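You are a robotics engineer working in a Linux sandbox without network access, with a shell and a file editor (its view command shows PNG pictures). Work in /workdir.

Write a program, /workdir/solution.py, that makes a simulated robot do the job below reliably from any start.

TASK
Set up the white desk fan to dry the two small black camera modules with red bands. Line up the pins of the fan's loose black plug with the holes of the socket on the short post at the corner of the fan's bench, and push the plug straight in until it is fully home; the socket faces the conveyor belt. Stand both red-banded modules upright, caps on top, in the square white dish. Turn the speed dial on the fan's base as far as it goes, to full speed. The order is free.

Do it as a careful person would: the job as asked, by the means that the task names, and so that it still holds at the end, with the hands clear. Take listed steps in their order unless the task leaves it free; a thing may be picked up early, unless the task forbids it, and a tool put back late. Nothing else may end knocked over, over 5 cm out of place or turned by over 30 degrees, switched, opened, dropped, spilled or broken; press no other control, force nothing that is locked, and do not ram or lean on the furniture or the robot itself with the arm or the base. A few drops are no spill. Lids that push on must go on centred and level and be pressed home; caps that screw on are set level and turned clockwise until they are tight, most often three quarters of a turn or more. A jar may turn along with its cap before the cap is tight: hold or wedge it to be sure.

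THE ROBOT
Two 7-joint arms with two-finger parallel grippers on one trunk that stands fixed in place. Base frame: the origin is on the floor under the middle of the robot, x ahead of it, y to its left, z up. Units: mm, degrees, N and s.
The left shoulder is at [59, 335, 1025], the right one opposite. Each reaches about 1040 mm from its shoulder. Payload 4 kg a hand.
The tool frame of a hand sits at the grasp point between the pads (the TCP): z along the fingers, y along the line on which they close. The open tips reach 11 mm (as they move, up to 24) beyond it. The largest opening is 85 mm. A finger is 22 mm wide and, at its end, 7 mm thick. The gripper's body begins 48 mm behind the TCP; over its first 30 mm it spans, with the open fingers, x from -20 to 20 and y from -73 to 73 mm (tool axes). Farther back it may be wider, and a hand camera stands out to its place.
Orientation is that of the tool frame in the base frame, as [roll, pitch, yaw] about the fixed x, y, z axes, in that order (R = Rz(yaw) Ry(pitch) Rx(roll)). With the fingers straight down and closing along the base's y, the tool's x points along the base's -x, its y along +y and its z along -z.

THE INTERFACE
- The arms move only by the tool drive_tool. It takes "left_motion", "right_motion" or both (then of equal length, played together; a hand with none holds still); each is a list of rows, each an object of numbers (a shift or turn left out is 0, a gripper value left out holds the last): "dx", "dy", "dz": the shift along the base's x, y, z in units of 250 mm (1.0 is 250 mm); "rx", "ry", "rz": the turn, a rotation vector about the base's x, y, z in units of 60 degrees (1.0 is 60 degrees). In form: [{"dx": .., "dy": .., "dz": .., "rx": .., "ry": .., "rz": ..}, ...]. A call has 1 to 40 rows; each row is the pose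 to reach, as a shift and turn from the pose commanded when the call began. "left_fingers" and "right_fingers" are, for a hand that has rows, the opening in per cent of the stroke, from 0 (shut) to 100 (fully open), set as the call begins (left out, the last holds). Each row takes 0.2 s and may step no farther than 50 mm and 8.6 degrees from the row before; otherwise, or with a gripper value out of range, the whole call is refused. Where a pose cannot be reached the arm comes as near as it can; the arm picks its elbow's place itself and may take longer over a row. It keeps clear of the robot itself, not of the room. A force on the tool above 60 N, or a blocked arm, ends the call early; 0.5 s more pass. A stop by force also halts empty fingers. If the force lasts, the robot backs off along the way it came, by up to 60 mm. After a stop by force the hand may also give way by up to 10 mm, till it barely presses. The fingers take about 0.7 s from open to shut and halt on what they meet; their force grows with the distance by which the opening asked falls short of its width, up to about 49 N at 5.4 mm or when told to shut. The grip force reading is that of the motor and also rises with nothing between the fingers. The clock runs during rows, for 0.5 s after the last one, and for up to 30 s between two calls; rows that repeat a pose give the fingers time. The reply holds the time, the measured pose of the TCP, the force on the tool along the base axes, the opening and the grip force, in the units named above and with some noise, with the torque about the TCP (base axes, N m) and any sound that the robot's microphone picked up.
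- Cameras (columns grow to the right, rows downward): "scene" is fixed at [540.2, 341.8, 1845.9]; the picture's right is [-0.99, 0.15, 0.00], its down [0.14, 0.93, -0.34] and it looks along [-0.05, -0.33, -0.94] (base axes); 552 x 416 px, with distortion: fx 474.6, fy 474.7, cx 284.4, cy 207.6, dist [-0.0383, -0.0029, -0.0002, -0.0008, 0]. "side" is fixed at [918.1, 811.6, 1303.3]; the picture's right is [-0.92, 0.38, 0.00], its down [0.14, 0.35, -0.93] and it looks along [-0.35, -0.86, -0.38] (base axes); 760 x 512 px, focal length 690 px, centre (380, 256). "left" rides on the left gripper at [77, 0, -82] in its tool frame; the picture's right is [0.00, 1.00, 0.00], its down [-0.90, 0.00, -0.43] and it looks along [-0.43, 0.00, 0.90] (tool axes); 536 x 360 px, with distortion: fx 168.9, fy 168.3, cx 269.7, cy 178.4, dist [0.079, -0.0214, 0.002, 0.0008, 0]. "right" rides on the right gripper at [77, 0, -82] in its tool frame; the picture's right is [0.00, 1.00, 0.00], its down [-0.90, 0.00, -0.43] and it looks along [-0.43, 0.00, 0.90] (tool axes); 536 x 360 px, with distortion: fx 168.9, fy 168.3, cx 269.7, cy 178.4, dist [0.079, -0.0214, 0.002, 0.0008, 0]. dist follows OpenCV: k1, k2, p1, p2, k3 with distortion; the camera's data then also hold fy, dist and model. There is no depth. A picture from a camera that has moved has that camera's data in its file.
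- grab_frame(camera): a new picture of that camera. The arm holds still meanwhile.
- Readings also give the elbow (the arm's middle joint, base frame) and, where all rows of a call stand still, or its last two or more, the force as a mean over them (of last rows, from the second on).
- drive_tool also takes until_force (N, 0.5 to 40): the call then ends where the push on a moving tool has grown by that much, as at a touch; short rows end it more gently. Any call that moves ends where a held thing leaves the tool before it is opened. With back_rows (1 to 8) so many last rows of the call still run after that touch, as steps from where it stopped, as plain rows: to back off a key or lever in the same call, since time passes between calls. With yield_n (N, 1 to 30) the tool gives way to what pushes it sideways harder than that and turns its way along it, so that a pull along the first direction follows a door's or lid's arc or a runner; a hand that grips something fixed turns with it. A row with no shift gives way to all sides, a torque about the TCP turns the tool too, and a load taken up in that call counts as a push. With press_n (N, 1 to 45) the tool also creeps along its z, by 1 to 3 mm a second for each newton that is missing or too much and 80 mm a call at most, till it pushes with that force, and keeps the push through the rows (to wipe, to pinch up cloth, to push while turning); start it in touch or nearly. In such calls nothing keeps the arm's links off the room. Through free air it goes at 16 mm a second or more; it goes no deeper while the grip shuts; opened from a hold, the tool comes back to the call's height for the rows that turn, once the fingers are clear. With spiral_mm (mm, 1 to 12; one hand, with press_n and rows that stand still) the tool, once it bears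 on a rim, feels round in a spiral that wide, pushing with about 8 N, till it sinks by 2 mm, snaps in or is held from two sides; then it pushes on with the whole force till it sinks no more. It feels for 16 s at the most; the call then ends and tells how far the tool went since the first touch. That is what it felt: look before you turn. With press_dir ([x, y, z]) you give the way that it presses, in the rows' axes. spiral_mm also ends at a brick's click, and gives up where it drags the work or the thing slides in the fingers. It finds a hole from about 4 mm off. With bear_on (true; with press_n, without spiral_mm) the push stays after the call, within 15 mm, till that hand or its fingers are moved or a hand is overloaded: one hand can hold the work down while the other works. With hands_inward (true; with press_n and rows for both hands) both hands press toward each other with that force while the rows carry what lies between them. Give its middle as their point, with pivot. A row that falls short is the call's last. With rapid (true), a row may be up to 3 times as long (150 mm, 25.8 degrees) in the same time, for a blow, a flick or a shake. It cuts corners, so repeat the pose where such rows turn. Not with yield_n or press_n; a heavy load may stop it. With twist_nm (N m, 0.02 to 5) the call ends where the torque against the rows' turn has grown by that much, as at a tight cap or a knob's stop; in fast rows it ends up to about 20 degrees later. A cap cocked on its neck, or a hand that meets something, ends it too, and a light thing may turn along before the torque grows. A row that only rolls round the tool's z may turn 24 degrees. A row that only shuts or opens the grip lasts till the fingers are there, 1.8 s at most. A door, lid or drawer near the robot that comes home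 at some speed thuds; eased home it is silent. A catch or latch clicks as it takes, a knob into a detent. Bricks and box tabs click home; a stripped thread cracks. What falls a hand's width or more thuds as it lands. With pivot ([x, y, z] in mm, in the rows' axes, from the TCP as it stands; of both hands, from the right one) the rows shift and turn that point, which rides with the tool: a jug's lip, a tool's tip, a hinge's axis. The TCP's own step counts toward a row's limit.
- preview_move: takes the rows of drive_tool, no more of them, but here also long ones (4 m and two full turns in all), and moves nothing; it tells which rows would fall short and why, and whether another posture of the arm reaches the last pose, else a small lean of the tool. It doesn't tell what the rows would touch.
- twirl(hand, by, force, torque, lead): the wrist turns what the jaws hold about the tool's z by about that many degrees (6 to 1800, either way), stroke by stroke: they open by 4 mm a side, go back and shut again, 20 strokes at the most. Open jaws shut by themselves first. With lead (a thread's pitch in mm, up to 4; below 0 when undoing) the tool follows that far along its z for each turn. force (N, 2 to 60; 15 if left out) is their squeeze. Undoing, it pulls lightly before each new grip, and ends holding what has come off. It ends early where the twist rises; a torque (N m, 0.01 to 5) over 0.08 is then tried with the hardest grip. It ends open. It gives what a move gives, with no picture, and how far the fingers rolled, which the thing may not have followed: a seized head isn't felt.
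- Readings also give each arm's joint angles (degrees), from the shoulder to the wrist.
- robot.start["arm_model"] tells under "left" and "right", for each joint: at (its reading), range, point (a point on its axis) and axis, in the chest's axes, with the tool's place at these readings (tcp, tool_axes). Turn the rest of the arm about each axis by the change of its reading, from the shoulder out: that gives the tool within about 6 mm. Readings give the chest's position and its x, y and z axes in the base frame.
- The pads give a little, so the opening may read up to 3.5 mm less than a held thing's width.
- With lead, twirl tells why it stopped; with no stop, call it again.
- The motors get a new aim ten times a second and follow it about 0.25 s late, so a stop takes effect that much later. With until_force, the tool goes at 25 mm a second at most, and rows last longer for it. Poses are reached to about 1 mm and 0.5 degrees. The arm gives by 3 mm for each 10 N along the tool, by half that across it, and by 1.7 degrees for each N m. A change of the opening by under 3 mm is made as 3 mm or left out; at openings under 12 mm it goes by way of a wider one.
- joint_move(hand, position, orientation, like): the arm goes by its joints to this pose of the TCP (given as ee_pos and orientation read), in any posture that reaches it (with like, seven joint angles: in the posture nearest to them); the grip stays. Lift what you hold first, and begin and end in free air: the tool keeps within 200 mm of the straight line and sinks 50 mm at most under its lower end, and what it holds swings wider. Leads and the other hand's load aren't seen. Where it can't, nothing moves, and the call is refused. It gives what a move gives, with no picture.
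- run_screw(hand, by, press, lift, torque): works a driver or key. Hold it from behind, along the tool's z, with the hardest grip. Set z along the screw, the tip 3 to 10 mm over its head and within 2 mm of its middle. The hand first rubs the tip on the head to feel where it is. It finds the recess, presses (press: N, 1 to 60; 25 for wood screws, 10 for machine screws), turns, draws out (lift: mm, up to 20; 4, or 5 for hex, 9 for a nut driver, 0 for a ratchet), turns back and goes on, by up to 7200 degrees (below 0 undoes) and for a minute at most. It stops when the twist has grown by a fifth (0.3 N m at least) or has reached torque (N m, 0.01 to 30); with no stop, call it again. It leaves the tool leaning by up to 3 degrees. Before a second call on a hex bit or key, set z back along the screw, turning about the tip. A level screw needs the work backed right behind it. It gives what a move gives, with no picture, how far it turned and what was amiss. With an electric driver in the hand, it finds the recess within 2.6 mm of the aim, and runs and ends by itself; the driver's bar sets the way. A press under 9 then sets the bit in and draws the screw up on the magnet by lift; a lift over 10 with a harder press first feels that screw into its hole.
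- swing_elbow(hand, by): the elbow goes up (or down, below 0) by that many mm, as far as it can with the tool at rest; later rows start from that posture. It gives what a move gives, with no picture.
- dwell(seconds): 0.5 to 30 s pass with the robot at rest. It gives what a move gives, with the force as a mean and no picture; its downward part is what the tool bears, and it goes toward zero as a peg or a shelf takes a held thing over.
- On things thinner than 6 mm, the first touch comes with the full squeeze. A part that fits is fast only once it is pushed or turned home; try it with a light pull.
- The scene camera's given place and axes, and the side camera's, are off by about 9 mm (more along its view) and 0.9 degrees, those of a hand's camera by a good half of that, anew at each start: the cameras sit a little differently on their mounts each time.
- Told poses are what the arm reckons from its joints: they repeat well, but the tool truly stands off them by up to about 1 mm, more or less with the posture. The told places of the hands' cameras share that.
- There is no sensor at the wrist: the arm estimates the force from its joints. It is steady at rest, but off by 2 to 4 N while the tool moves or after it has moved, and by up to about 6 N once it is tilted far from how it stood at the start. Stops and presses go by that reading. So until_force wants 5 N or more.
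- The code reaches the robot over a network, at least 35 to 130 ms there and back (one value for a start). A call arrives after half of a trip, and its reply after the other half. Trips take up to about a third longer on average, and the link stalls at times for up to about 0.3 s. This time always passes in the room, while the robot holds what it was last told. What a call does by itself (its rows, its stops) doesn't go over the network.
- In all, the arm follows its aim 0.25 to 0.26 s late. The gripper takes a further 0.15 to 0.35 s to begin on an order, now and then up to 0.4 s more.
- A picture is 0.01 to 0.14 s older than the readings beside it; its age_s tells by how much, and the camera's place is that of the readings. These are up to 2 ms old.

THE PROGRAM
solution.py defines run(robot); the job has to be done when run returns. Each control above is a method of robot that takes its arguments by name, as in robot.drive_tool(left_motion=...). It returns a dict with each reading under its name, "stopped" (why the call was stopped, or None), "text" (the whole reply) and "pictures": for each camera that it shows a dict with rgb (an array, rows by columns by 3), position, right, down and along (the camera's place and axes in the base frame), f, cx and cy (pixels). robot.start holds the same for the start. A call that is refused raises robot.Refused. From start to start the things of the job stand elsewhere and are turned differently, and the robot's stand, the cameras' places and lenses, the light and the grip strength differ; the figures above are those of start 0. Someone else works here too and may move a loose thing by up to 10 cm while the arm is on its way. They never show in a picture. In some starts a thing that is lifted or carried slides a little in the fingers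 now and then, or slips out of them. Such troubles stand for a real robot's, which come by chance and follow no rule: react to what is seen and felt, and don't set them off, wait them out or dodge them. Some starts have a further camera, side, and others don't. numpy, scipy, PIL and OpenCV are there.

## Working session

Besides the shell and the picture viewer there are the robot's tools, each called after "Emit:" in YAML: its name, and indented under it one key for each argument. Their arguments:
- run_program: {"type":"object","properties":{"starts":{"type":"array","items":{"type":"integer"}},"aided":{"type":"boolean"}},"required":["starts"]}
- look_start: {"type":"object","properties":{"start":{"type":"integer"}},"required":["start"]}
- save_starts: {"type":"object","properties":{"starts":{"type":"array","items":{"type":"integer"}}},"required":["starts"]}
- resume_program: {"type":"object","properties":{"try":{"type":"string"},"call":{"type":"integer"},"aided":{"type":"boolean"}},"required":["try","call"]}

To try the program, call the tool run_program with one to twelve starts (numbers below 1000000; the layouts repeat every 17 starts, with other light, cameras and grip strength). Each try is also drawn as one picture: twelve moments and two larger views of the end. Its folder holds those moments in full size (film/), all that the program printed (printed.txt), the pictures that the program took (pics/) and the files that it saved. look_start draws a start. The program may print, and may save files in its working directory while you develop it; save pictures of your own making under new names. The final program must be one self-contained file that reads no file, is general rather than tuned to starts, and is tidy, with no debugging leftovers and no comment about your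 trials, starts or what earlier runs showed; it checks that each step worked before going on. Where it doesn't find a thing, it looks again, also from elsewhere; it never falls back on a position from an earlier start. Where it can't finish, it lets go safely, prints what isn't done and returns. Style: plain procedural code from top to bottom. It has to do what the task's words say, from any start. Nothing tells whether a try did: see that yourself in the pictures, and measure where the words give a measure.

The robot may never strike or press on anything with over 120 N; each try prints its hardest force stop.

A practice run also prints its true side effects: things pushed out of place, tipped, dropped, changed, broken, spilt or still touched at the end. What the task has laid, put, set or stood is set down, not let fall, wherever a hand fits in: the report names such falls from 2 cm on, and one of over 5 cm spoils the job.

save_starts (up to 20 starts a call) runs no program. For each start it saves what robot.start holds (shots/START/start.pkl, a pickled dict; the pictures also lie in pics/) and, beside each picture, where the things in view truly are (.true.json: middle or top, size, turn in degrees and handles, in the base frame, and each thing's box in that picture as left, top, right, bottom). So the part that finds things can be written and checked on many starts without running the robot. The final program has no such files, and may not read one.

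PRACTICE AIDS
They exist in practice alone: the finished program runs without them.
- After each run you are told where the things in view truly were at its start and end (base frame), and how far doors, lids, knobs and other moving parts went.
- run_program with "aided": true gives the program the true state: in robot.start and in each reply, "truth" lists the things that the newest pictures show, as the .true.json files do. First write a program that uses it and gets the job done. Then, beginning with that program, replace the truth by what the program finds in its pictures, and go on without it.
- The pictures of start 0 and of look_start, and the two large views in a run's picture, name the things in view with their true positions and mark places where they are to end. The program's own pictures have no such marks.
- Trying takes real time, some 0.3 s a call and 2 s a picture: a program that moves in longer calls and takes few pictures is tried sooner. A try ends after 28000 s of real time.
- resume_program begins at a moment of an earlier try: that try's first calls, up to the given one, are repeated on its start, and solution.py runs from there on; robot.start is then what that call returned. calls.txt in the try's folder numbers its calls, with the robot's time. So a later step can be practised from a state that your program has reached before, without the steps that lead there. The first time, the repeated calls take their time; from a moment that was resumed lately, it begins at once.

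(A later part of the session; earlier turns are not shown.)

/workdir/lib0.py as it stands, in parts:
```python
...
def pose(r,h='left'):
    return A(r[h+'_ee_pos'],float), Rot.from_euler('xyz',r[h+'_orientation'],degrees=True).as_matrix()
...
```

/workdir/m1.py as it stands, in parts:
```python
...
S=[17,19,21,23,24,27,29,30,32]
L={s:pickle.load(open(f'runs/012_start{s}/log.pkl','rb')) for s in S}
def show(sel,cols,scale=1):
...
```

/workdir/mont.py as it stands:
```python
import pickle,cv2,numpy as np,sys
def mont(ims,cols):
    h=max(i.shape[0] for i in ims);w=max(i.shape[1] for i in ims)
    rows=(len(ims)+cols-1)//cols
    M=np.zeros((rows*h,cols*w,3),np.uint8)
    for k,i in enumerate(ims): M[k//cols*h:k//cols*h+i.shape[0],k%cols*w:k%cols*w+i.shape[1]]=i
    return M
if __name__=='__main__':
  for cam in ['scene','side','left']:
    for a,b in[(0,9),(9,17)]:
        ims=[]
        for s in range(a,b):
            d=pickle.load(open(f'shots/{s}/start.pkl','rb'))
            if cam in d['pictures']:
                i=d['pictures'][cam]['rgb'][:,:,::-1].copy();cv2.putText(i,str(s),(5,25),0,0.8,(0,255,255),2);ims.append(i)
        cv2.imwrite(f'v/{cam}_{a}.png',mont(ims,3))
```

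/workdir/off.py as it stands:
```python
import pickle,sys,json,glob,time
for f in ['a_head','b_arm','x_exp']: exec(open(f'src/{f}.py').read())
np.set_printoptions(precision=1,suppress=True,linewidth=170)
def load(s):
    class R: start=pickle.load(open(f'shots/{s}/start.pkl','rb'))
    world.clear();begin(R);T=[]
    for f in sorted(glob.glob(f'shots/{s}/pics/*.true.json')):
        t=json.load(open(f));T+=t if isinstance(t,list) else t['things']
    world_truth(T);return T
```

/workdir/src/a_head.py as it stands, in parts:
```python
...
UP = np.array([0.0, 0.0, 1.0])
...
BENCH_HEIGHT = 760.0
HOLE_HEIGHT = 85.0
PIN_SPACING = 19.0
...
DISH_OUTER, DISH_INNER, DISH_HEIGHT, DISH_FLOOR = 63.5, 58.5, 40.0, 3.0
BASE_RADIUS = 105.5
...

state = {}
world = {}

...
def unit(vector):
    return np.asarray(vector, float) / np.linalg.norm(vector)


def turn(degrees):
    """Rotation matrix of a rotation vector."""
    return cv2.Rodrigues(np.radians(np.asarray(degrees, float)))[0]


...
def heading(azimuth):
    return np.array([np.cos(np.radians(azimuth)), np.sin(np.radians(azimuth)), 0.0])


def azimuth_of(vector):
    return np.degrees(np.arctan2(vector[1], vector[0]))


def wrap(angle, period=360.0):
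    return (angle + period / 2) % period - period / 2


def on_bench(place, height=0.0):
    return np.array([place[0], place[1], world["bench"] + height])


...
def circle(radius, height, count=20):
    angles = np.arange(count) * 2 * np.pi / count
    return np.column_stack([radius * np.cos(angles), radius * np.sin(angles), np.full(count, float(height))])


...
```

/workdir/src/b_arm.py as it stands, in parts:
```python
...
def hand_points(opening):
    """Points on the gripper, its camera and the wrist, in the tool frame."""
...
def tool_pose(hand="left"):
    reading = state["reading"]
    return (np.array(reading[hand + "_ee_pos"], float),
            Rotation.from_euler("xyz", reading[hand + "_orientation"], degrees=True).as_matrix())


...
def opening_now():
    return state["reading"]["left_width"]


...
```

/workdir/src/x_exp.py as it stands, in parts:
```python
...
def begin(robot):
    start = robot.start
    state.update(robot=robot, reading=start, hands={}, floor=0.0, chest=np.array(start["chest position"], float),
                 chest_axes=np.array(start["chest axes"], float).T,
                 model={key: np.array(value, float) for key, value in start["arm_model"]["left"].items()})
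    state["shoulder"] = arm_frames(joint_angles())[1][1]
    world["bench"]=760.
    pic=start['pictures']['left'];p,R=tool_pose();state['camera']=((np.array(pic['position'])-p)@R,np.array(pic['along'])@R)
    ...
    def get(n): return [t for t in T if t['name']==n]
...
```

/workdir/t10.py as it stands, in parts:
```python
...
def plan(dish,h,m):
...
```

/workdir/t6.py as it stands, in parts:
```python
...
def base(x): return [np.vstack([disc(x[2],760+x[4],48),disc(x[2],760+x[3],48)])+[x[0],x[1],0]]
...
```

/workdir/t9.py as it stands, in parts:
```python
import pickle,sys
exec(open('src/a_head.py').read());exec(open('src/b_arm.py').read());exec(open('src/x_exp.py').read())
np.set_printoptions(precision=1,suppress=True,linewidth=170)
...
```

```bash
cd /workdir && cat > src/c_vision.py <<'E'
# ---------------------------------------------------------------- pictures

def camera_pose(view):
    """The camera's told pose, corrected by what is known of how it sits on its mount."""
    return view["position"] + view["axes"] @ state["mount"][:3], view["axes"] @ turn(state["mount"][3:])


def project(view, points):
    position, axes = camera_pose(view)
    local = (points - position) @ axes
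    depth = np.maximum(local[..., 2], 1.0)
    x, y = local[..., 0] / depth, local[..., 1] / depth
    k1, k2, p1, p2, k3 = view["dist"]
    square = np.minimum(x * x + y * y, 4.0)
    gain = 1 + square * (k1 + square * (k2 + square * k3))
    bent = np.stack([x * gain + 2 * p1 * x * y + p2 * (square + 2 * x * x),
                     y * gain + 2 * p2 * x * y + p1 * (square + 2 * y * y)], -1)
    return bent * view["focal"] + view["centre"]


def points_at_height(view, pixels, height):
    position, axes = camera_pose(view)
    flat = cv2.undistortPoints(((pixels - view["centre"]) / view["focal"]).reshape(-1, 1, 2), np.eye(3), view["dist"])
    rays = np.column_stack([flat[:, 0], np.ones(len(pixels))]) @ axes.T
    return position + rays * (world["bench"] + height - position[2]) / np.minimum(rays[:, 2:], -1e-3)


def sample(view, layer, points):
    pixels = project(view, points)
    return map_coordinates(view[layer], [pixels[..., 1], pixels[..., 0]], order=1)


def blur(image, sigma):
    return cv2.GaussianBlur(image, (0, 0), sigma)


def ramp(values, low, high):
    return np.clip((values - low) / (high - low), 0, 1)


def balanced(rgb):
    """The picture without its colour cast, scaled so that white things read about 1."""
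    pixels = rgb.reshape(-1, 3).astype(np.float32)
    grey = pixels[(pixels.max(1) < 245) & (pixels.min(1) > 0.75 * pixels.max(1)) & (pixels[:, 0] > 0.88 * pixels[:, 1])]
    grey = grey[grey[:, 1] >= np.percentile(grey[:, 1], 85)]
    white = np.median(grey / grey[:, 1:2], axis=0) * max(np.percentile(pixels[:, 1], 99.5), 215)
    return (rgb / white).astype(np.float32)


def free_of_fingers(view, pose, opening):
    mask = np.ones(view["grey"].shape, np.float32)
    points = hand_points(round(opening))
    points = points[(points[:, 0] < 25) & (points[:, 2] > -85)] @ pose[1].T + pose[0]
    ranges = np.linalg.norm(points - camera_pose(view)[0], axis=1)
    for pixel, radius in zip(project(view, points), 4.5 * view["focal"][0] / ranges):
        cv2.circle(mask, pixel.astype(int).tolist(), int(radius), 0, -1)
    return cv2.morphologyEx(mask, cv2.MORPH_OPEN, np.ones((15, 15)))


def make_view(picture):
    """A hand camera picture as layers of values from 0 to 1, with the camera's data."""
    left, _, right = np.linalg.svd(np.column_stack([picture["right"], picture["down"], picture["along"]]))
    red, green, blue = cv2.split(balanced(picture["rgb"]))
    view = {"position": np.array(picture["position"], float), "axes": left @ right, "grey": (red + green + blue) / 3,
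            "focal": np.array([picture["f"], picture.get("fy", picture["f"])]),
            "centre": np.array([picture["cx"], picture["cy"]]), "dist": np.array(picture.get("dist", [0.0] * 5), float)}
    greenness = blur(green - red, 0.5)
    bench_greenness = np.maximum(cv2.dilate(blur(greenness, 1), np.ones((7, 7))), 0.06)
    view["thing"] = 1 - ramp(greenness / bench_greenness, 0.25, 0.75)
    view["white"] = view["thing"] * ramp(np.minimum(np.minimum(red, green), blue), 0.42, 0.58)
    view["dark"] = view["thing"] - cv2.morphologyEx(view["white"], cv2.MORPH_OPEN, np.ones((5, 5)))
    view["red"] = ramp(blur(red - np.maximum(green, blue), 0.6), 0.015, 0.09)
    view["seen"] = free_of_fingers(view, tool_pose(), opening_now())
    return view
E
cat > offv.py <<'E'
import pickle,sys,json,glob,time
for f in ['a_head','b_arm','c_vision','d_views','e_find','x_exp']:
    try: exec(open(f'src/{f}.py').read())
    except FileNotFoundError: pass
from mont import mont
np.set_printoptions(precision=1,suppress=True,linewidth=170)
S=[17,19,21,23,24,27,29,30,32]
def data(s):
    st,LOG=pickle.load(open(f'runs/012_start{s}/log.pkl','rb'))
    class R: start=st
    world.clear();begin(R);state['mount']=np.zeros(6);V=[]
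    for t,p,r,T in LOG:
        state['reading']=r;v=make_view(p);v['rgb']=p['rgb'];v['tag']=t;V.append(v)
    T=st['truth']+LOG[2][3]
    return V,lambda n:[t for t in T if t['name']==n]
def layers(v):
    im=np.dstack([v['dark']*.9+v['white'],v['white']+.3*v['dark'],v['white']+v['red']])*(.35+.65*v['seen'][...,None])
    return (np.clip(im,0,1)*255).astype(np.uint8)
def put(ims,cols,scale=1): cv2.imwrite('v/c.png',cv2.resize(mont(ims,cols),None,fx=scale,fy=scale,interpolation=cv2.INTER_AREA))
E
cat > m3.py <<'E'
exec(open('offv.py').read())
ims=[]
for s in(21,27,29,32):
    t=time.time();V,T=data(s);print(time.time()-t)
    ims+=[layers(V[i]) for i in(2,10,14)]
put(ims,3)
E
python m3.py
```

```text
0.6719942092895508
0.7001724243164062
0.6263537406921387
0.6061699390411377
```

View /workdir/v/c.png

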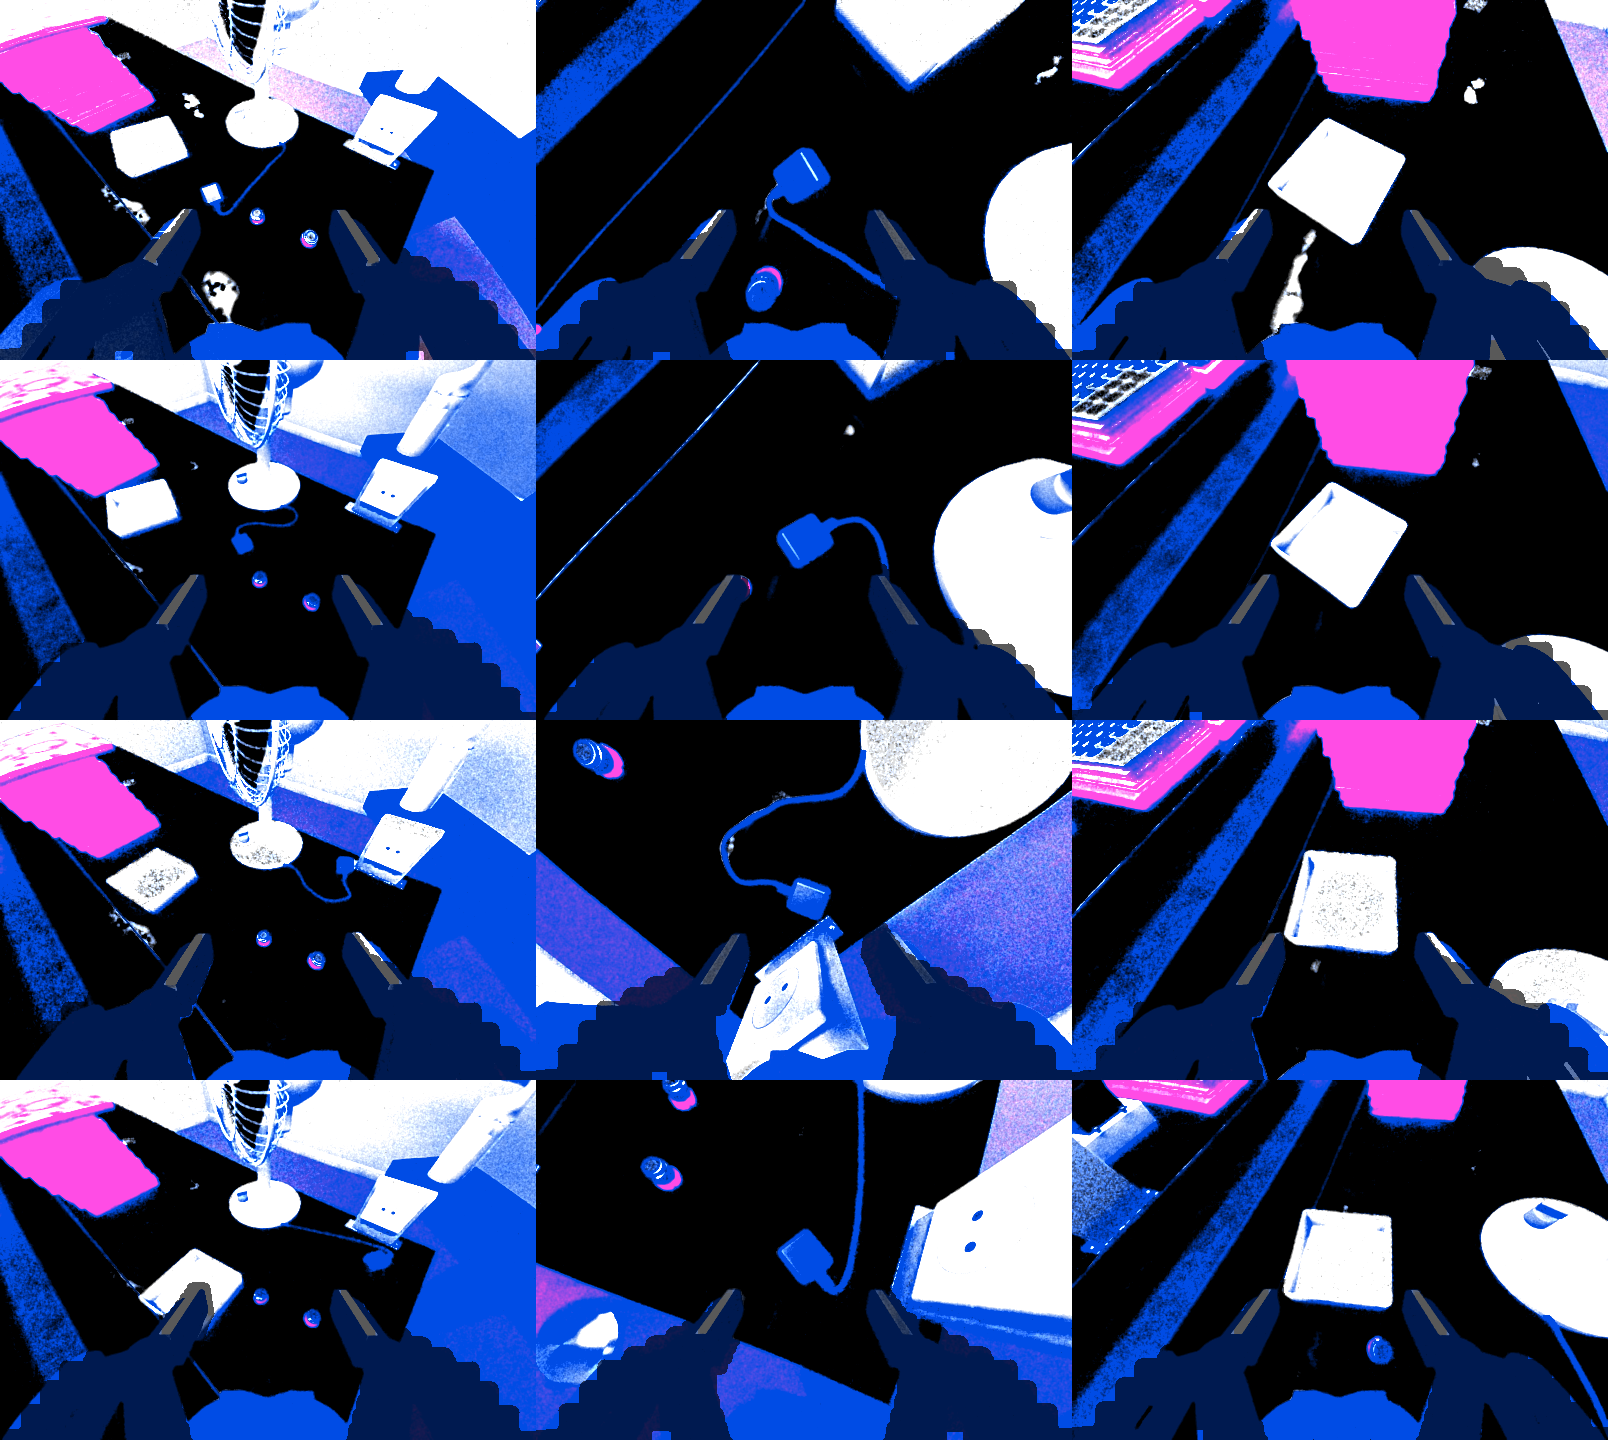

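```bash
cd /workdir && python - <<'E'
s=open('src/c_vision.py').read()
s=s.replace('''    return cv2.morphologyEx(mask, cv2.MORPH_OPEN, np.ones((15, 15)))
''','''    mask[int(0.8 * len(mask)):] = 0
    return cv2.morphologyEx(mask, cv2.MORPH_OPEN, np.ones((15, 15)))
''')
s=s.replace("np.ones((7, 7))), 0.06)","np.ones((7, 7))), 0.05 + 0.07 * view[\"grey\"])")
s=s.replace('''    return view
''','''    view["seen_dark"] = view["seen"] * (1 - view["thing"] + view["dark"])
    return view


# ---------------------------------------------------------------- matching shapes with pictures

def cutouts(views, middle, half, layers, weight="seen"):
    """For each view that shows a box on the bench: the view, the box's first pixel, the layers and their weight there."""
    corners = middle + half * np.array(list(itertools.product((-1, 1), repeat=3)))
    found = []
    for view in views:
        pixels = np.clip(project(view, corners), 0, view["grey"].shape[::-1]).astype(int)
        low, high = pixels.min(0), pixels.max(0)
        area = np.s_[low[1]:high[1], low[0]:high[0]]
        if min(high - low) > 5 and view["seen"][area].mean() > 0.3:
            found.append((view, low, np.dstack([view[layer][area] for layer in layers]), view[weight][area][..., None]))
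    return found


def draw(parts, cutout):
    """Convex parts, each given as points and a value for every layer, as the camera would see them."""
    view, low, layers, _ = cutout
    rows, columns, depth = layers.shape
    fine = 4 if rows * columns < 10000 else 2
    canvas = np.zeros((fine * rows, fine * columns, depth), np.uint8)
    camera = camera_pose(view)[0]
    for points, values in sorted(parts, key=lambda part: -np.linalg.norm(part[0].mean(0) - camera)):
        corners = (np.clip(project(view, points) - low, -900, 900) + 0.5) * fine - 0.5
        cv2.fillConvexPoly(canvas, cv2.convexHull(np.round(16 * corners).astype(np.int32)), [255 * v for v in values], shift=4)
    return cv2.resize(canvas, (columns, rows), interpolation=cv2.INTER_AREA).reshape(layers.shape) / np.float32(255)


def mismatch(parts, cuts, sigma):
    return np.concatenate([blur((draw(parts, cut) - cut[2]) * cut[3], sigma).ravel() for cut in cuts])


def misfit(parts, cuts):
    """The mismatch on and just round the shape in each layer, as a share of what the shape covers."""
    wrong, covered = 0.0, 1.0
    for cut in cuts:
        drawn = draw(parts, cut)
        near = cv2.dilate(drawn[..., 0], np.ones((7, 7)))[..., None] * cut[3]
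        wrong, covered = wrong + ((drawn - cut[2]) ** 2 * near).sum((0, 1)), covered + (drawn * near).sum((0, 1))
    return wrong / covered


def fit(shape, values, cuts, steps, sigmas=(3, 0.8), prior=lambda values: []):
    """The values for which the shape matches the cutouts best, and the mismatch that is left."""
    def errors(trial):
        return np.r_[mismatch(shape(trial), cuts, sigma), prior(trial)]

    values = np.array(values, float)
    for sigma in sigmas:
        left, nudges = errors(values), np.diag(steps) * sigma
        for _ in range(12):
            slopes = np.column_stack([errors(values + nudge) - errors(values - nudge) for nudge in nudges]) / 2
            change = -nudges @ np.linalg.solve(slopes.T @ slopes + 0.01 * np.eye(len(values)), slopes.T @ left)
            trials = [(errors(values + share * change), values + share * change) for share in (0.4, 1, 2.5)]
            best, moved = min(trials, key=lambda trial: trial[0] @ trial[0])
            if best @ best > 0.9995 * (left @ left):
                break
            left, values = best, moved
    return values, left @ left


def best_fit(shape, guesses, cuts, steps, count, **options):
    """Fit from the most promising guesses and keep the best result."""
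    ranked = sorted(guesses, key=lambda guess: np.sum(mismatch(shape(guess), cuts, 2) ** 2))
    return min((fit(shape, guess, cuts, steps, **options) for guess in ranked[:count]), key=lambda result: result[1])[0]


# ---------------------------------------------------------------- plan views of the bench

def hull(views, layer, points, least=2):
    """How far each point belongs to the layer in all the views that show it."""
    seen = np.array([sample(view, "seen", points) > 0.9 for view in views])
    values = np.array([sample(view, layer, points) for view in views])
    return np.where(seen, values, 1).min(0) * (seen.sum(0) >= min(least, len(views)))


def plan_points(height):
    return np.dstack([*PLAN, np.full(PLAN[0].shape, world["bench"] + height)])


def ring_mean(plan, inner, outer):
    ticks = CELL * np.arange(-int(outer / CELL), int(outer / CELL) + 1)
    radii = np.hypot(ticks, ticks[:, None])
    kernel = ((radii >= inner) & (radii <= outer)).astype(np.float32)
    return cv2.filter2D(plan.astype(np.float32), -1, kernel / kernel.sum())


def plan_distance(place):
    return np.hypot(PLAN[0] - place[0], PLAN[1] - place[1])


def peaks(scores, least, apart):
    """The places in the plan that score best, the best one first."""
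    places = []
    while scores.max() > least and len(places) < 5:
        places.append(np.array([PLAN[0].flat[scores.argmax()], PLAN[1].flat[scores.argmax()]]))
        scores = np.where(plan_distance(places[-1]) > apart, scores, 0)
    return places
''')
open('src/c_vision.py','w').write(s)
s=open('src/a_head.py').read()
s=s.replace('''
state = {}''','''
CELL = 3.0
PLAN = np.meshgrid(np.arange(200, 1200, CELL), np.arange(-450, 500, CELL))

state = {}''')
open('src/a_head.py','w').write(s)
E
cat > src/e_find.py <<'E'
# ---------------------------------------------------------------- the fan, the dish and the socket

def prism(outline, bottom, top):
    return np.vstack([outline + bottom * UP, outline + top * UP])


def rounded(half, radius):
    """Points on a box with rounded edges."""
    ball = np.array([heading(a) * np.cos(e) + UP * np.sin(e) for a in (0, 30, 60, 90) for e in (0, 0.5, 1.0)] + [UP])
    return np.vstack([(half - radius + radius * ball) * signs for signs in itertools.product((-1, 1), repeat=3)])


def find_fan(views):
    """The middle of the fan's round white base."""
    white = hull(views, "white", plan_points(12), 1)
    for place in peaks(ring_mean(white, 0, 95) - ring_mean(white, 115, 135), 0.7, 200):
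        cuts = cutouts(views, on_bench(place, 10), [135, 135, 10], ["white"])
        return fit(lambda xy: [(prism(circle(BASE_RADIUS, 0, 48), 2, 12) + on_bench(xy), [1])], place, cuts, [1, 1])[0]
    return None


def dish_shape(dish):
    corner = circle(7, 0, 16)[:5] + [DISH_OUTER - 7, DISH_OUTER - 7, 0]
    outline = np.vstack([corner @ turn((dish[2] + side) * UP).T for side in (0, 90, 180, 270)])
    return [(prism(outline, 1, DISH_HEIGHT) + on_bench(dish), [1])]


def fit_dish(views, place):
    """The dish's x, y and turn, if it stands near the place."""
    cuts = cutouts(views, on_bench(place, 20), [105, 105, 20], ["thing"], "seen_light")
    if not cuts:
        return None
    dish = best_fit(dish_shape, [np.r_[place[:2], yaw] for yaw in range(0, 90, 10)], cuts, [1, 1, 1], 2)
    return dish if misfit(dish_shape(dish), cuts)[0] < 0.06 else None


def find_dish(views):
    white = hull(views, "white", plan_points(DISH_HEIGHT), 1)
    scores = (ring_mean(white, 0, 60) - ring_mean(white, 88, 105)) * (plan_distance(world["fan"]) > 140)
    return next((dish for dish in (fit_dish(views, place) for place in peaks(scores, 0.45, 100)) if dish is not None), None)


def socket_axes(azimuth):
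    """Along the line of the holes, up, and out of the socket's face."""
    return np.column_stack([np.cross(UP, heading(azimuth)), UP, heading(azimuth)])


def dark_dots(view):
    grey = blur(view["grey"], 0.6)
    ground = cv2.morphologyEx(grey, cv2.MORPH_CLOSE, cv2.getStructuringElement(cv2.MORPH_ELLIPSE, (15, 15)))
    depth = (1 - grey / np.maximum(ground, 0.01)) * (ground > 0.4) * view["seen"]
    count, labels, boxes, _ = cv2.connectedComponentsWithStats((depth > 0.27).astype(np.uint8))
    dots = []
    for left, top, width, height, _ in boxes[1:]:
        if max(width, height) < 14 and min(left, top) > 2:
            weights = np.clip(depth[top - 2:top + height + 2, left - 2:left + width + 2] - 0.12, 0, 1)
            moments = cv2.moments(weights)
            dots.append([left - 2 + moments["m10"] / moments["m00"], top - 2 + moments["m01"] / moments["m00"]])
    return np.array(dots).reshape(-1, 2)


def find_holes(view):
    """Two dark dots amid an upright white plate: their pixels, and the socket's place and azimuth as this view has them."""
    dots = dark_dots(view)
    if len(dots) < 2:
        return None
    points, camera = points_at_height(view, dots, HOLE_HEIGHT), camera_pose(view)[0]
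    plate = np.vstack([circle(18, 0), circle(33, 0)])
    choices = []
    for first, second in np.argwhere(abs(np.linalg.norm(points - points[:, None], axis=2) - PIN_SPACING) < 4):
        middle, azimuth = (points[first] + points[second]) / 2, azimuth_of(points[second] - points[first]) - 90
        if heading(azimuth) @ unit(camera - middle) > 0.25 and 170 < np.linalg.norm(middle[:2] - world["fan"]) < 450:
            greys = sample(view, "grey", middle + plate @ socket_axes(azimuth).T)
            if greys.min() > max(0.35, 0.72 * np.median(greys)):
                choices.append((greys.std(), dots[[first, second]], np.r_[middle, azimuth]))
    return min(choices, key=lambda choice: choice[0])[1:] if choices else None


def calibrate(views):
    """Find the socket's pose, the camera's place on its mount and the bench's height together from views of the holes."""
    sightings = [(view, *holes) for view, holes in zip(views, map(find_holes, views)) if holes is not None]
    if not sightings:
        return 0

    def errors(values):
        state["mount"] = values[4:]
        holes = values[:3] + np.outer([-0.5, 0.5], PIN_SPACING * socket_axes(values[3])[:, 0])
        return np.concatenate([(project(view, holes) - pixels).ravel() / 0.25 for view, pixels, _ in sightings]
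                              + [values[4:7] / 4, values[7:] / 0.5, [(values[2] - BENCH_HEIGHT - HOLE_HEIGHT) / 5]])

    values = least_squares(errors, np.r_[sightings[-1][2], state["mount"]], loss="soft_l1", f_scale=2).x
    agreeing = np.sum(np.abs(errors(values)[:4 * len(sightings)]).reshape(-1, 4).max(1) < 6)
    world["socket"], world["bench"] = (values[:3], socket_axes(values[3])), values[2] - HOLE_HEIGHT
    state['res']=errors(values)[:4 * len(sightings)]*.25
    return agreeing
E
sed -i 's|^    view\["seen_dark"\].*|&\n    view["seen_light"] = view["seen"] * (1 - view["red"])|' src/c_vision.py
cat > m4.py <<'E'
exec(open('offv.py').read())
np.set_printoptions(precision=2)
for s in S:
    V,T=data(s);so=np.array(T('socket')[0]['centre']);d=np.array(T('desk fan speed dial')[0]['centre'][:2]);di=[t for t in T('weighing dish') if 'top' in t][0]
    t=time.time();f=find_fan(V[:3]);world['fan']=f;ft=d-65.5*heading(20)[:2]
    h=[find_holes(v) for v in V];print(s,'fan',f-ft,'holes',''.join('.x'[x is not None] for x in h),h[2] and h[2][1]-np.r_[so+12*heading(45),45],round(time.time()-t,1))
    n=calibrate(V[2:9]);H,A=world['socket'];print('   ',n,'socket',(H-so)@socket_axes(45),azimuth_of(A[:,2]).round(2),'mount',state['mount'],'rms',state['res'].std().round(2))
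    t=time.time();dish=find_dish(V[1:3]);e=lambda x:None if x is None else np.r_[x[:2]-di['top'][:2],wrap(x[2]-di['yaw'],90)]
    print('    fan',find_fan(V[1:3])-ft,find_fan(V[1:3]+V[14:])-ft,'dish',e(dish),e(fit_dish(V[14:16],np.array(di['top'])+15)),e(fit_dish(V[14:15],np.array(di['top'])-15)),round(time.time()-t,1))
E
python m4.py
```

```text
17 fan [ 5.72 -0.62] holes ..xxxxxxx......x.. [ 3.01 -3.29  0.    1.46] 0.2
    7 socket [-0.46  0.81 11.16] 45.01 mount [ 6.2  -2.62  4.89 -0.2   0.18  0.22] rms 0.09
    fan [ 1.58 -2.9 ] [-0.6  -1.86] dish None [-1.14  0.14  0.48] [-1.54 -0.11 -0.28] 1.0
19 fan [ 2.65 -1.12] holes .xxxxxxxx..x.....x [1.55 1.4  0.   0.82] 0.3
    7 socket [-0.51  1.44 11.38] 44.68 mount [ 2.46 -3.27  0.2   0.12 -0.17  0.26] rms 0.16
    fan [ 2.96 -3.36] [ 1.44 -1.98] dish [ 1.54 -1.51 -0.33] [ 0.19  0.07 -0.21] [-0.03 -0.27 -0.49] 0.6
21 fan [ 6.43 -6.18] holes .xxxxxxxx......... [-3.11 -7.86  0.   -0.54] 0.2
    7 socket [-0.34  0.96 11.81] 44.87 mount [ 3.53  1.43  4.3  -0.44  0.14 -0.27] rms 0.1
    fan [ 2.8 -1.6] [ 0.19 -0.93] dish [ 1.75 -0.61 -1.2 ] [-1.01  0.19  0.21] [-1.73  0.45  0.33] 0.5
23 fan [ 2.02 -6.1 ] holes .xxxxxxxx..x.....x [-8.22 -4.85  0.    0.33] 0.2
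    7 socket [-0.37  0.22 11.71] 45.02 mount [-2.51 -0.57  3.96 -0.41  0.   -0.02] rms 0.13
    fan [ 3.36 -2.72] [ 0.49 -0.86] dish None [0.16 1.23 0.33] [ 0.16  0.94 -0.04] 0.8
24 fan [ 3.34 -1.39] holes .xxxxxxxx.......x. [ 1.03 -4.51  0.   -0.12] 0.2
    7 socket [ 0.49  0.12 11.77] 44.84 mount [ 1.28  3.23 -5.24 -0.01 -0.14  0.21] rms 0.14
    fan [ 0.18 -1.97] [-0.95 -0.93] dish [-1.6  -2.77  0.15] [-2.55 -0.42  0.04] [-3.37 -0.79 -0.14] 0.5
27 fan [ 3.06 -1.68] holes x.xxxxxxx......... [0.52 2.48 0.   1.46] 0.3
    7 socket [-0.68  0.42 11.55] 45.11 mount [ 0.39 -0.67  1.53  0.25 -0.04 -0.15] rms 0.07
    fan [ 3.68 -3.05] [ 1.1  -1.56] dish None [0.5  0.28 0.09] [-0.47  0.38  0.21] 0.8
29 fan [ 3.57 -6.76] holes x.xxxxxxx.xx...... [-11.31  -6.99   0.     1.32] 0.2
    7 socket [-0.11 -0.33 10.74] 45.3 mount [-4.24 -0.26  4.93 -0.24 -0.03  0.47] rms 0.12
    fan [ 2.4  -1.97] [-0.98 -1.19] dish [-1.81  1.52 -0.26] [-2.03  0.46  0.2 ] [-2.23 -0.    0.06] 0.5
30 fan [-2.68  4.  ] holes ..xxxxxxx..x...... [ 6.82 12.47  0.    1.53] 0.2
    7 socket [-0.53  0.48 12.23] 45.01 mount [-5.69 -5.92 -2.87  0.59  0.31  0.36] rms 0.05
    fan [ 2.44 -1.85] [ 0.04 -0.39] dish None [-0.58 -0.04 -0.01] [-0.73  0.36  0.39] 0.8
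32 fan [ 1.13 -2.36] holes x.xxxxxxxxxx...... [-2.93 -2.46  0.    0.6 ] 0.2
    7 socket [ 0.96  0.4  10.51] 45.02 mount [ 0.97  1.56 -0.25 -0.1  -0.05 -0.26] rms 0.1
    fan [ 0.38 -1.18] [-0.28 -1.54] dish [-2.56 -0.34  0.71] [-1.55  0.68  0.19] [-2.39  0.22 -0.28] 0.5
```

```bash
cd /workdir && cat >> offv.py <<'E'
def cal(s):
    V,T=data(s);world['fan']=find_fan(V[:3]);calibrate(V[2:9]);return V,T
def overlay(v,parts,w=90,size=300,gamma=0.6,txt=''):
    c=project(v,np.vstack([p for p,_ in parts]).mean(0));x,y=int(np.clip(c[0],0,535)-w//2),int(np.clip(c[1],0,359)-w//2);s=size/w
    P=cv2.copyMakeBorder(v['rgb'],w*2,w*2,w*2,w*2,0)[y+2*w:y+3*w,x+2*w:x+3*w,::-1]
    i=(255*(cv2.resize(P,(size,size),interpolation=cv2.INTER_CUBIC)/255.)**gamma).astype(np.uint8)
    for C,_ in parts:
        uv=(project(v,C)-[x,y]+0.5)*s-0.5
        cv2.polylines(i,[np.round(cv2.convexHull(uv.astype(np.float32))*16).astype(np.int32)],True,(0,255,255),1,cv2.LINE_AA,4)
    cv2.putText(i,txt,(3,14),0,0.5,(255,255,255),1);return i
E
cat > m5.py <<'E'
exec(open('offv.py').read())
np.set_printoptions(precision=3);ims=[]
for s in S:
    V,T=cal(s);di=[t for t in T('weighing dish') if 'top' in t][0];d=np.r_[di['top'][:2],di['yaw']]
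    white = hull(V[1:3], "white", plan_points(DISH_HEIGHT), 1)
    scores = (ring_mean(white, 0, 60) - ring_mean(white, 88, 105)) * (plan_distance(world["fan"]) > 140)
    print(s,scores.max(),[(p-d[:2],scores[plan_distance(p)<1]) for p in peaks(scores,.3,100)],[misfit(dish_shape(d),cutouts([V[i]],on_bench(d,20),[105,105,20],['thing'],'seen_light')) for i in(1,2,14,15)])
    if s in(17,23,27):ims+=[overlay(V[i],dish_shape(d),160,gamma=1) for i in(1,2,14,15)]+[cv2.resize((white*255).astype(np.uint8),(300,300))[::-1,:,None].repeat(3,2)]
put(ims,5)
E
python m5.py
```

```text
17 0.7581066 [(array([ 0., -5.]), array([0.758], dtype=float32)), (array([-567., -140.]), array([0.72], dtype=float32)), (array([-504.,  -62.]), array([0.616], dtype=float32)), (array([-480., -515.]), array([0.485], dtype=float32)), (array([-543., -407.]), array([0.46], dtype=float32))] [array([0.087], dtype=float32), array([0.072], dtype=float32), array([0.029], dtype=float32), array([0.088], dtype=float32)]
19 0.98988765 [(array([-1., -2.]), array([0.99], dtype=float32)), (array([-538., -140.]), array([0.777], dtype=float32)), (array([-466.,  -68.]), array([0.619], dtype=float32)), (array([-460., -482.]), array([0.453], dtype=float32)), (array([-526., -371.]), array([0.342], dtype=float32))] [array([0.022], dtype=float32), array([0.03], dtype=float32), array([0.027], dtype=float32), array([0.016], dtype=float32)]
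21 0.9554743 [(array([-10.,   8.]), array([0.955], dtype=float32)), (array([-541.,   41.]), array([0.577], dtype=float32)), (array([-628.,  -52.]), array([0.498], dtype=float32)), (array([317., 416.]), array([0.466], dtype=float32)), (array([-184., -391.]), array([0.425], dtype=float32))] [array([0.027], dtype=float32), array([0.04], dtype=float32), array([0.037], dtype=float32), array([0.023], dtype=float32)]
23 0.93246365 [(array([-8.,  7.]), array([0.932], dtype=float32)), (array([-611.,   49.]), array([0.663], dtype=float32)), (array([-575., -344.]), array([0.415], dtype=float32)), (array([-689.,  -14.]), array([0.413], dtype=float32)), (array([292., 469.]), array([0.406], dtype=float32))] [array([0.097], dtype=float32), array([0.067], dtype=float32), array([0.044], dtype=float32), array([0.044], dtype=float32)]
24 0.96103597 [(array([-16.,   5.]), array([0.961], dtype=float32)), (array([-700.,  -52.]), array([0.725], dtype=float32)), (array([-631.,   23.]), array([0.587], dtype=float32)), (array([-682., -325.]), array([0.447], dtype=float32)), (array([209., 437.]), array([0.365], dtype=float32))] [array([0.076], dtype=float32), array([0.061], dtype=float32), array([0.052], dtype=float32), array([0.04], dtype=float32)]
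27 0.9556579 [(array([-8.,  6.]), array([0.956], dtype=float32)), (array([-608.,    9.]), array([0.667], dtype=float32)), (array([-584., -384.]), array([0.474], dtype=float32)), (array([-686.,  -54.]), array([0.428], dtype=float32)), (array([292., 432.]), array([0.397], dtype=float32))] [array([0.07], dtype=float32), array([0.063], dtype=float32), array([0.035], dtype=float32), array([0.028], dtype=float32)]
29 0.965873 [(array([-12.,   8.]), array([0.966], dtype=float32)), (array([-582.,  -31.]), array([0.666], dtype=float32)), (array([-546., -424.]), array([0.459], dtype=float32)), (array([-597., -337.]), array([0.428], dtype=float32)), (array([-660.,  -94.]), array([0.404], dtype=float32))] [array([0.057], dtype=float32), array([0.025], dtype=float32), array([0.035], dtype=float32), array([0.026], dtype=float32)]
30 0.8119091 [(array([-10.,   6.]), array([0.812], dtype=float32)), (array([-709.,  -30.]), array([0.701], dtype=float32)), (array([-637.,   42.]), array([0.579], dtype=float32)), (array([-682., -300.]), array([0.493], dtype=float32)), (array([-619., -411.]), array([0.4], dtype=float32))] [array([0.05], dtype=float32), array([0.102], dtype=float32), array([0.058], dtype=float32), array([0.045], dtype=float32)]
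32 0.9709089 [(array([-8., -1.]), array([0.971], dtype=float32)), (array([-515., -229.]), array([0.764], dtype=float32)), (array([-443., -157.]), array([0.615], dtype=float32)), (array([-482., -502.]), array([0.491], dtype=float32)), (array([220., 443.]), array([0.32], dtype=float32))] [array([0.037], dtype=float32), array([0.039], dtype=float32), array([0.032], dtype=float32), array([0.012], dtype=float32)]
```

View /workdir/v/c.png

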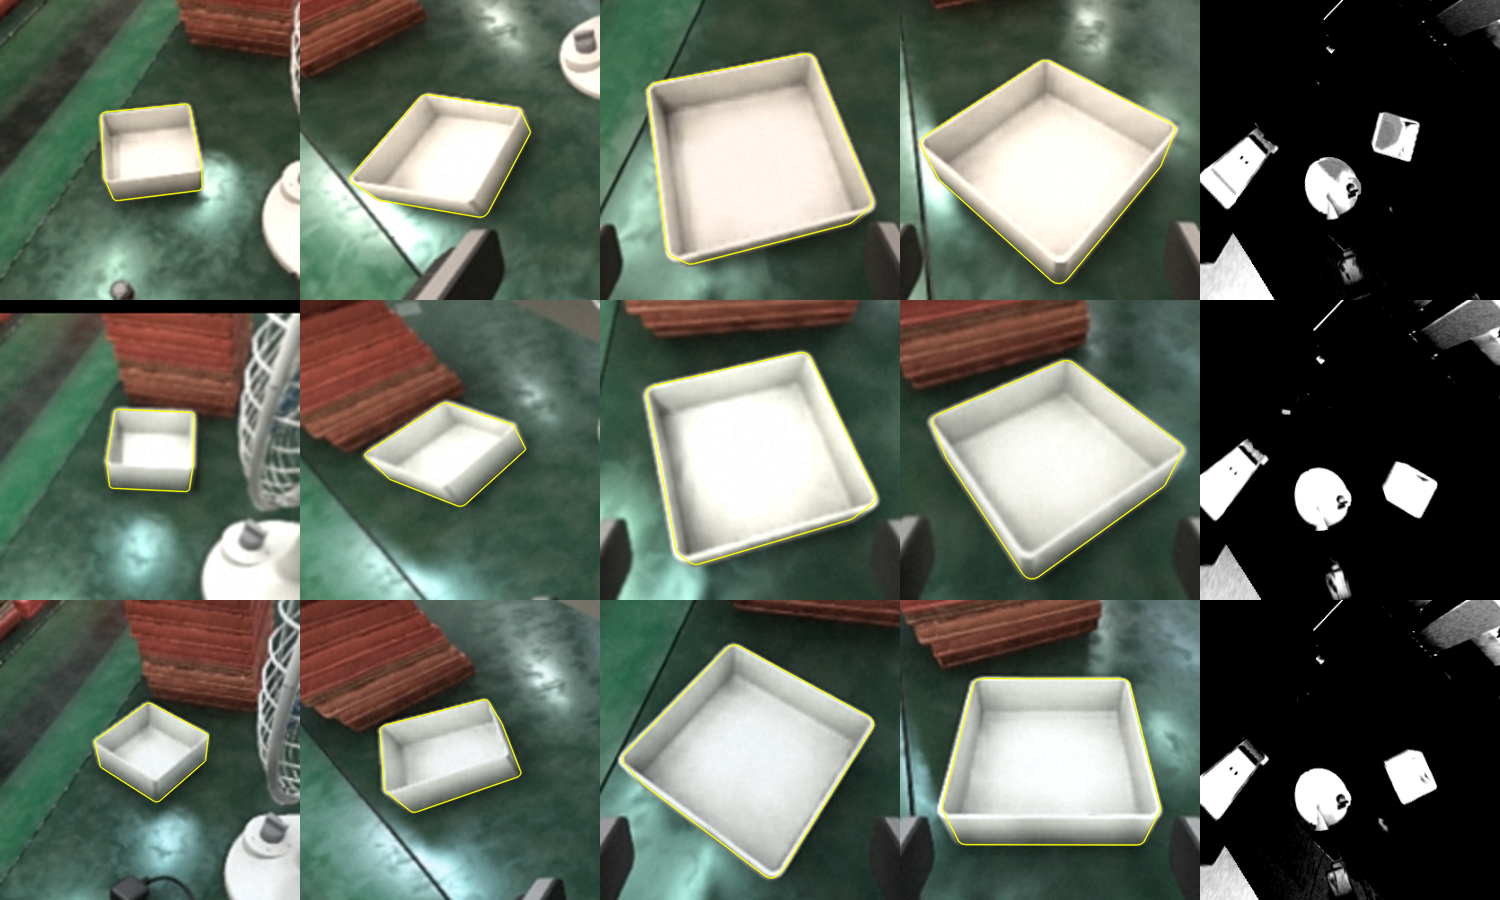

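```bash
cd /workdir && python - <<'E'
s=open('src/c_vision.py').read()
s=s.replace("greenness = blur(green - red, 0.5)","greenness = blur((green - red) * (picture[\"rgb\"][..., 0] < 250), 0.5)")
open('src/c_vision.py','w').write(s)
E
cat > m6.py <<'E'
exec(open('offv.py').read())
np.set_printoptions(precision=2);ims=[]
def shape(x):
    def o(h):
        corner = circle(7, 0, 16)[:5] + [h - 7, h - 7, 0]
        return np.vstack([corner @ turn((x[2] + side) * UP).T for side in (0, 90, 180, 270)])
    return [(np.vstack([o(x[3])+UP*.5,prism(o(x[4]),36,39.5)])+on_bench(x),[1])]
def base(x): return [(prism(circle(x[2],0,48),2,x[3])+on_bench(x),[1]),(prism(circle(x[4],0,16),2,150)+on_bench(x[:2]+x[5]*heading(20)[:2]),[1])]
for s in S:
    V,T=cal(s);di=[t for t in T('weighing dish') if 'top' in t][0];d=np.r_[di['top'][:2],di['yaw']]
    c=cutouts(V[14:16]+V[1:3],on_bench(d,20),[105,105,20],['thing'],'seen_light')
    x=fit(shape,np.r_[d,62,65],c,[1]*5)[0];print(s,x-np.r_[d,0,0],end=' ')
    ft=np.array(T('desk fan speed dial')[0]['centre'][:2])-65.5*heading(20)[:2]
    c=cutouts(V[1:4]+V[9:12]+V[16:],on_bench(ft,10),[135,135,10],['white'])
    x=fit(base,np.r_[ft,105,12,20,0],c,[1]*6)[0];print(x-np.r_[ft,0,0,0,0])
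E
python m6.py
```

```text
17 [-0.38 -0.61  0.59 65.   65.  ] [  1.17   1.18 102.18  16.39  10.26   6.62]
19 [ 0.62 -0.93 -0.12 64.42 65.19] [  2.5    0.63 102.59  16.03  13.4    2.95]
21 [-0.34 -0.18 -0.02 64.4  65.58] [  1.42   1.2  103.27  16.03  18.08   0.72]
23 [ 1.35 -1.13 -0.01 65.8  66.23] [  2.69   1.32 102.39  16.96  12.63   3.52]
24 [-1.22 -2.14 -0.28 65.83 64.21] [ -0.21   1.59 103.17  15.21  17.66  -0.93]
27 [ 1.15 -0.23 -0.05 64.42 65.7 ] [  2.54   0.65 102.75  16.32   9.47   7.43]
29 [-1.21 -0.39  0.33 65.05 64.81] [  0.34   2.16 102.71  15.7   14.24   3.58]
30 [ 3.05 -4.1   0.13 68.92 66.16] [  2.52   1.99 101.8   17.47   8.56   7.74]
32 [-1.37 -0.13 -0.13 64.15 64.43] [  0.33   2.2  102.29  15.8   14.06   2.42]
```

```bash
cd /workdir && sed -i 's|view\["seen_light"\] = view\["seen"\] \* (1 - view\["red"\])|view["seen_light"] = view["seen"] * (1 - view["thing"] + view["white"])|' src/c_vision.py && cat > m6.py <<'E'
exec(open('offv.py').read())
np.set_printoptions(precision=1);ims=[]
def shape(h):
    def f(x):
        corner = circle(7, 0, 16)[:5] + [h - 7, h - 7, 0]
        return [(prism(np.vstack([corner @ turn((x[2] + side) * UP).T for side in (0, 90, 180, 270)]),1,40)+on_bench(x),[1])]
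    return f
def base(x): return [(prism(circle(104,0,48),3,15)+on_bench(x),[1]),(prism(circle(20,0,16),2,150)+on_bench(x[:2]),[1])]
E=[]
for s in S:
    V,T=cal(s);di=[t for t in T('weighing dish') if 'top' in t][0];d=np.r_[di['top'][:2],di['yaw']];e=[]
    for lay,w,h in(('thing','seen_light',64.5),('white','seen',63.5)):
      for W in(V[14:16],V[1:3]):
        c=cutouts(W,on_bench(d,20),[105,105,20],[lay],w);x=fit(shape(h),d+[5,5,5],c,[1]*3)[0];e+=[*(x-d),100*misfit(shape(h)(x),c)[0]]
    ft=np.array(T('desk fan speed dial')[0]['centre'][:2])-65.5*heading(20)[:2]
    for lay,w in(('thing','seen_light'),('white','seen')):
      for W in(V[1:3],V[1:3]+V[16:]):
        c=cutouts(W,on_bench(ft,10),[135,135,10],[lay],w);e+=[*(fit(base,ft+3,c,[1]*2)[0]-ft)]
    E.append(e)
print(np.array(E))
E
python m6.py
```

```text
[[-0.5 -0.3  0.6  0.9 -1.5 -0.2  0.4  2.1  1.9 -1.3  0.6  3.9  5.  -3.6 -0.1  8.9  0.7  2.4  0.1  1.9  1.5  0.5  0.6  0.1]
 [ 0.9 -0.5 -0.2  0.5  1.3 -1.5 -0.5  0.7  1.8 -1.8 -0.5  3.9  5.8 -4.  -0.6  7.   1.6  1.3  2.   1.1  2.1 -0.9  2.5 -0.2]
 [-0.4  0.1  0.2  0.5  1.8 -1.3 -0.3  1.2 -0.4 -0.6  0.3  2.7  3.4 -1.2 -0.4  3.1  1.2  2.   1.   2.2  1.6  1.5  1.4  1.1]
 [ 0.5  0.5  0.   0.8  1.8 -2.  -0.1  2.1  2.  -0.8 -0.2  3.8  7.9 -7.1 -0.4  7.6  2.2  1.   1.9  1.7  2.9  0.6  2.3  0.7]
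 [-1.6 -0.7  0.4  0.6 -3.  -1.6 -0.1  0.9 -1.7 -0.8  0.1  2.7  0.4 -3.1 -1.3  6.5 -0.9  2.9 -0.3  2.5 -0.8  1.2 -0.   1.1]
 [ 0.9  0.1  0.1  0.7  2.2 -0.9  0.3  1.   1.1 -0.5  0.3  5.   6.8 -5.  -0.4  8.   2.3  1.8  2.   1.7  3.3  0.2  2.6  0. ]
 [-1.7  0.   0.   0.4 -1.8  1.7  0.1  0.9 -0.3 -0.8  0.4  3.4  3.4 -2.  -0.3  6.2  1.   2.3  0.1  2.1  1.7  1.3  0.4  1. ]
 [ 0.4  0.4  0.   0.6  1.6 -0.9 -0.4  1.   0.7 -0.4  0.1  4.9  7.8 -6.2 -0.7  9.9  1.1  2.9  1.1  2.6  1.5  1.5  1.4  1.2]
 [-1.1  0.1 -0.2  0.9 -2.6 -0.1  0.6  1.3  1.3 -1.6  0.3  5.1  2.  -2.3  0.5  9.6 -0.7  3.3  0.   2.3 -0.   2.   0.5  0.8]]
```

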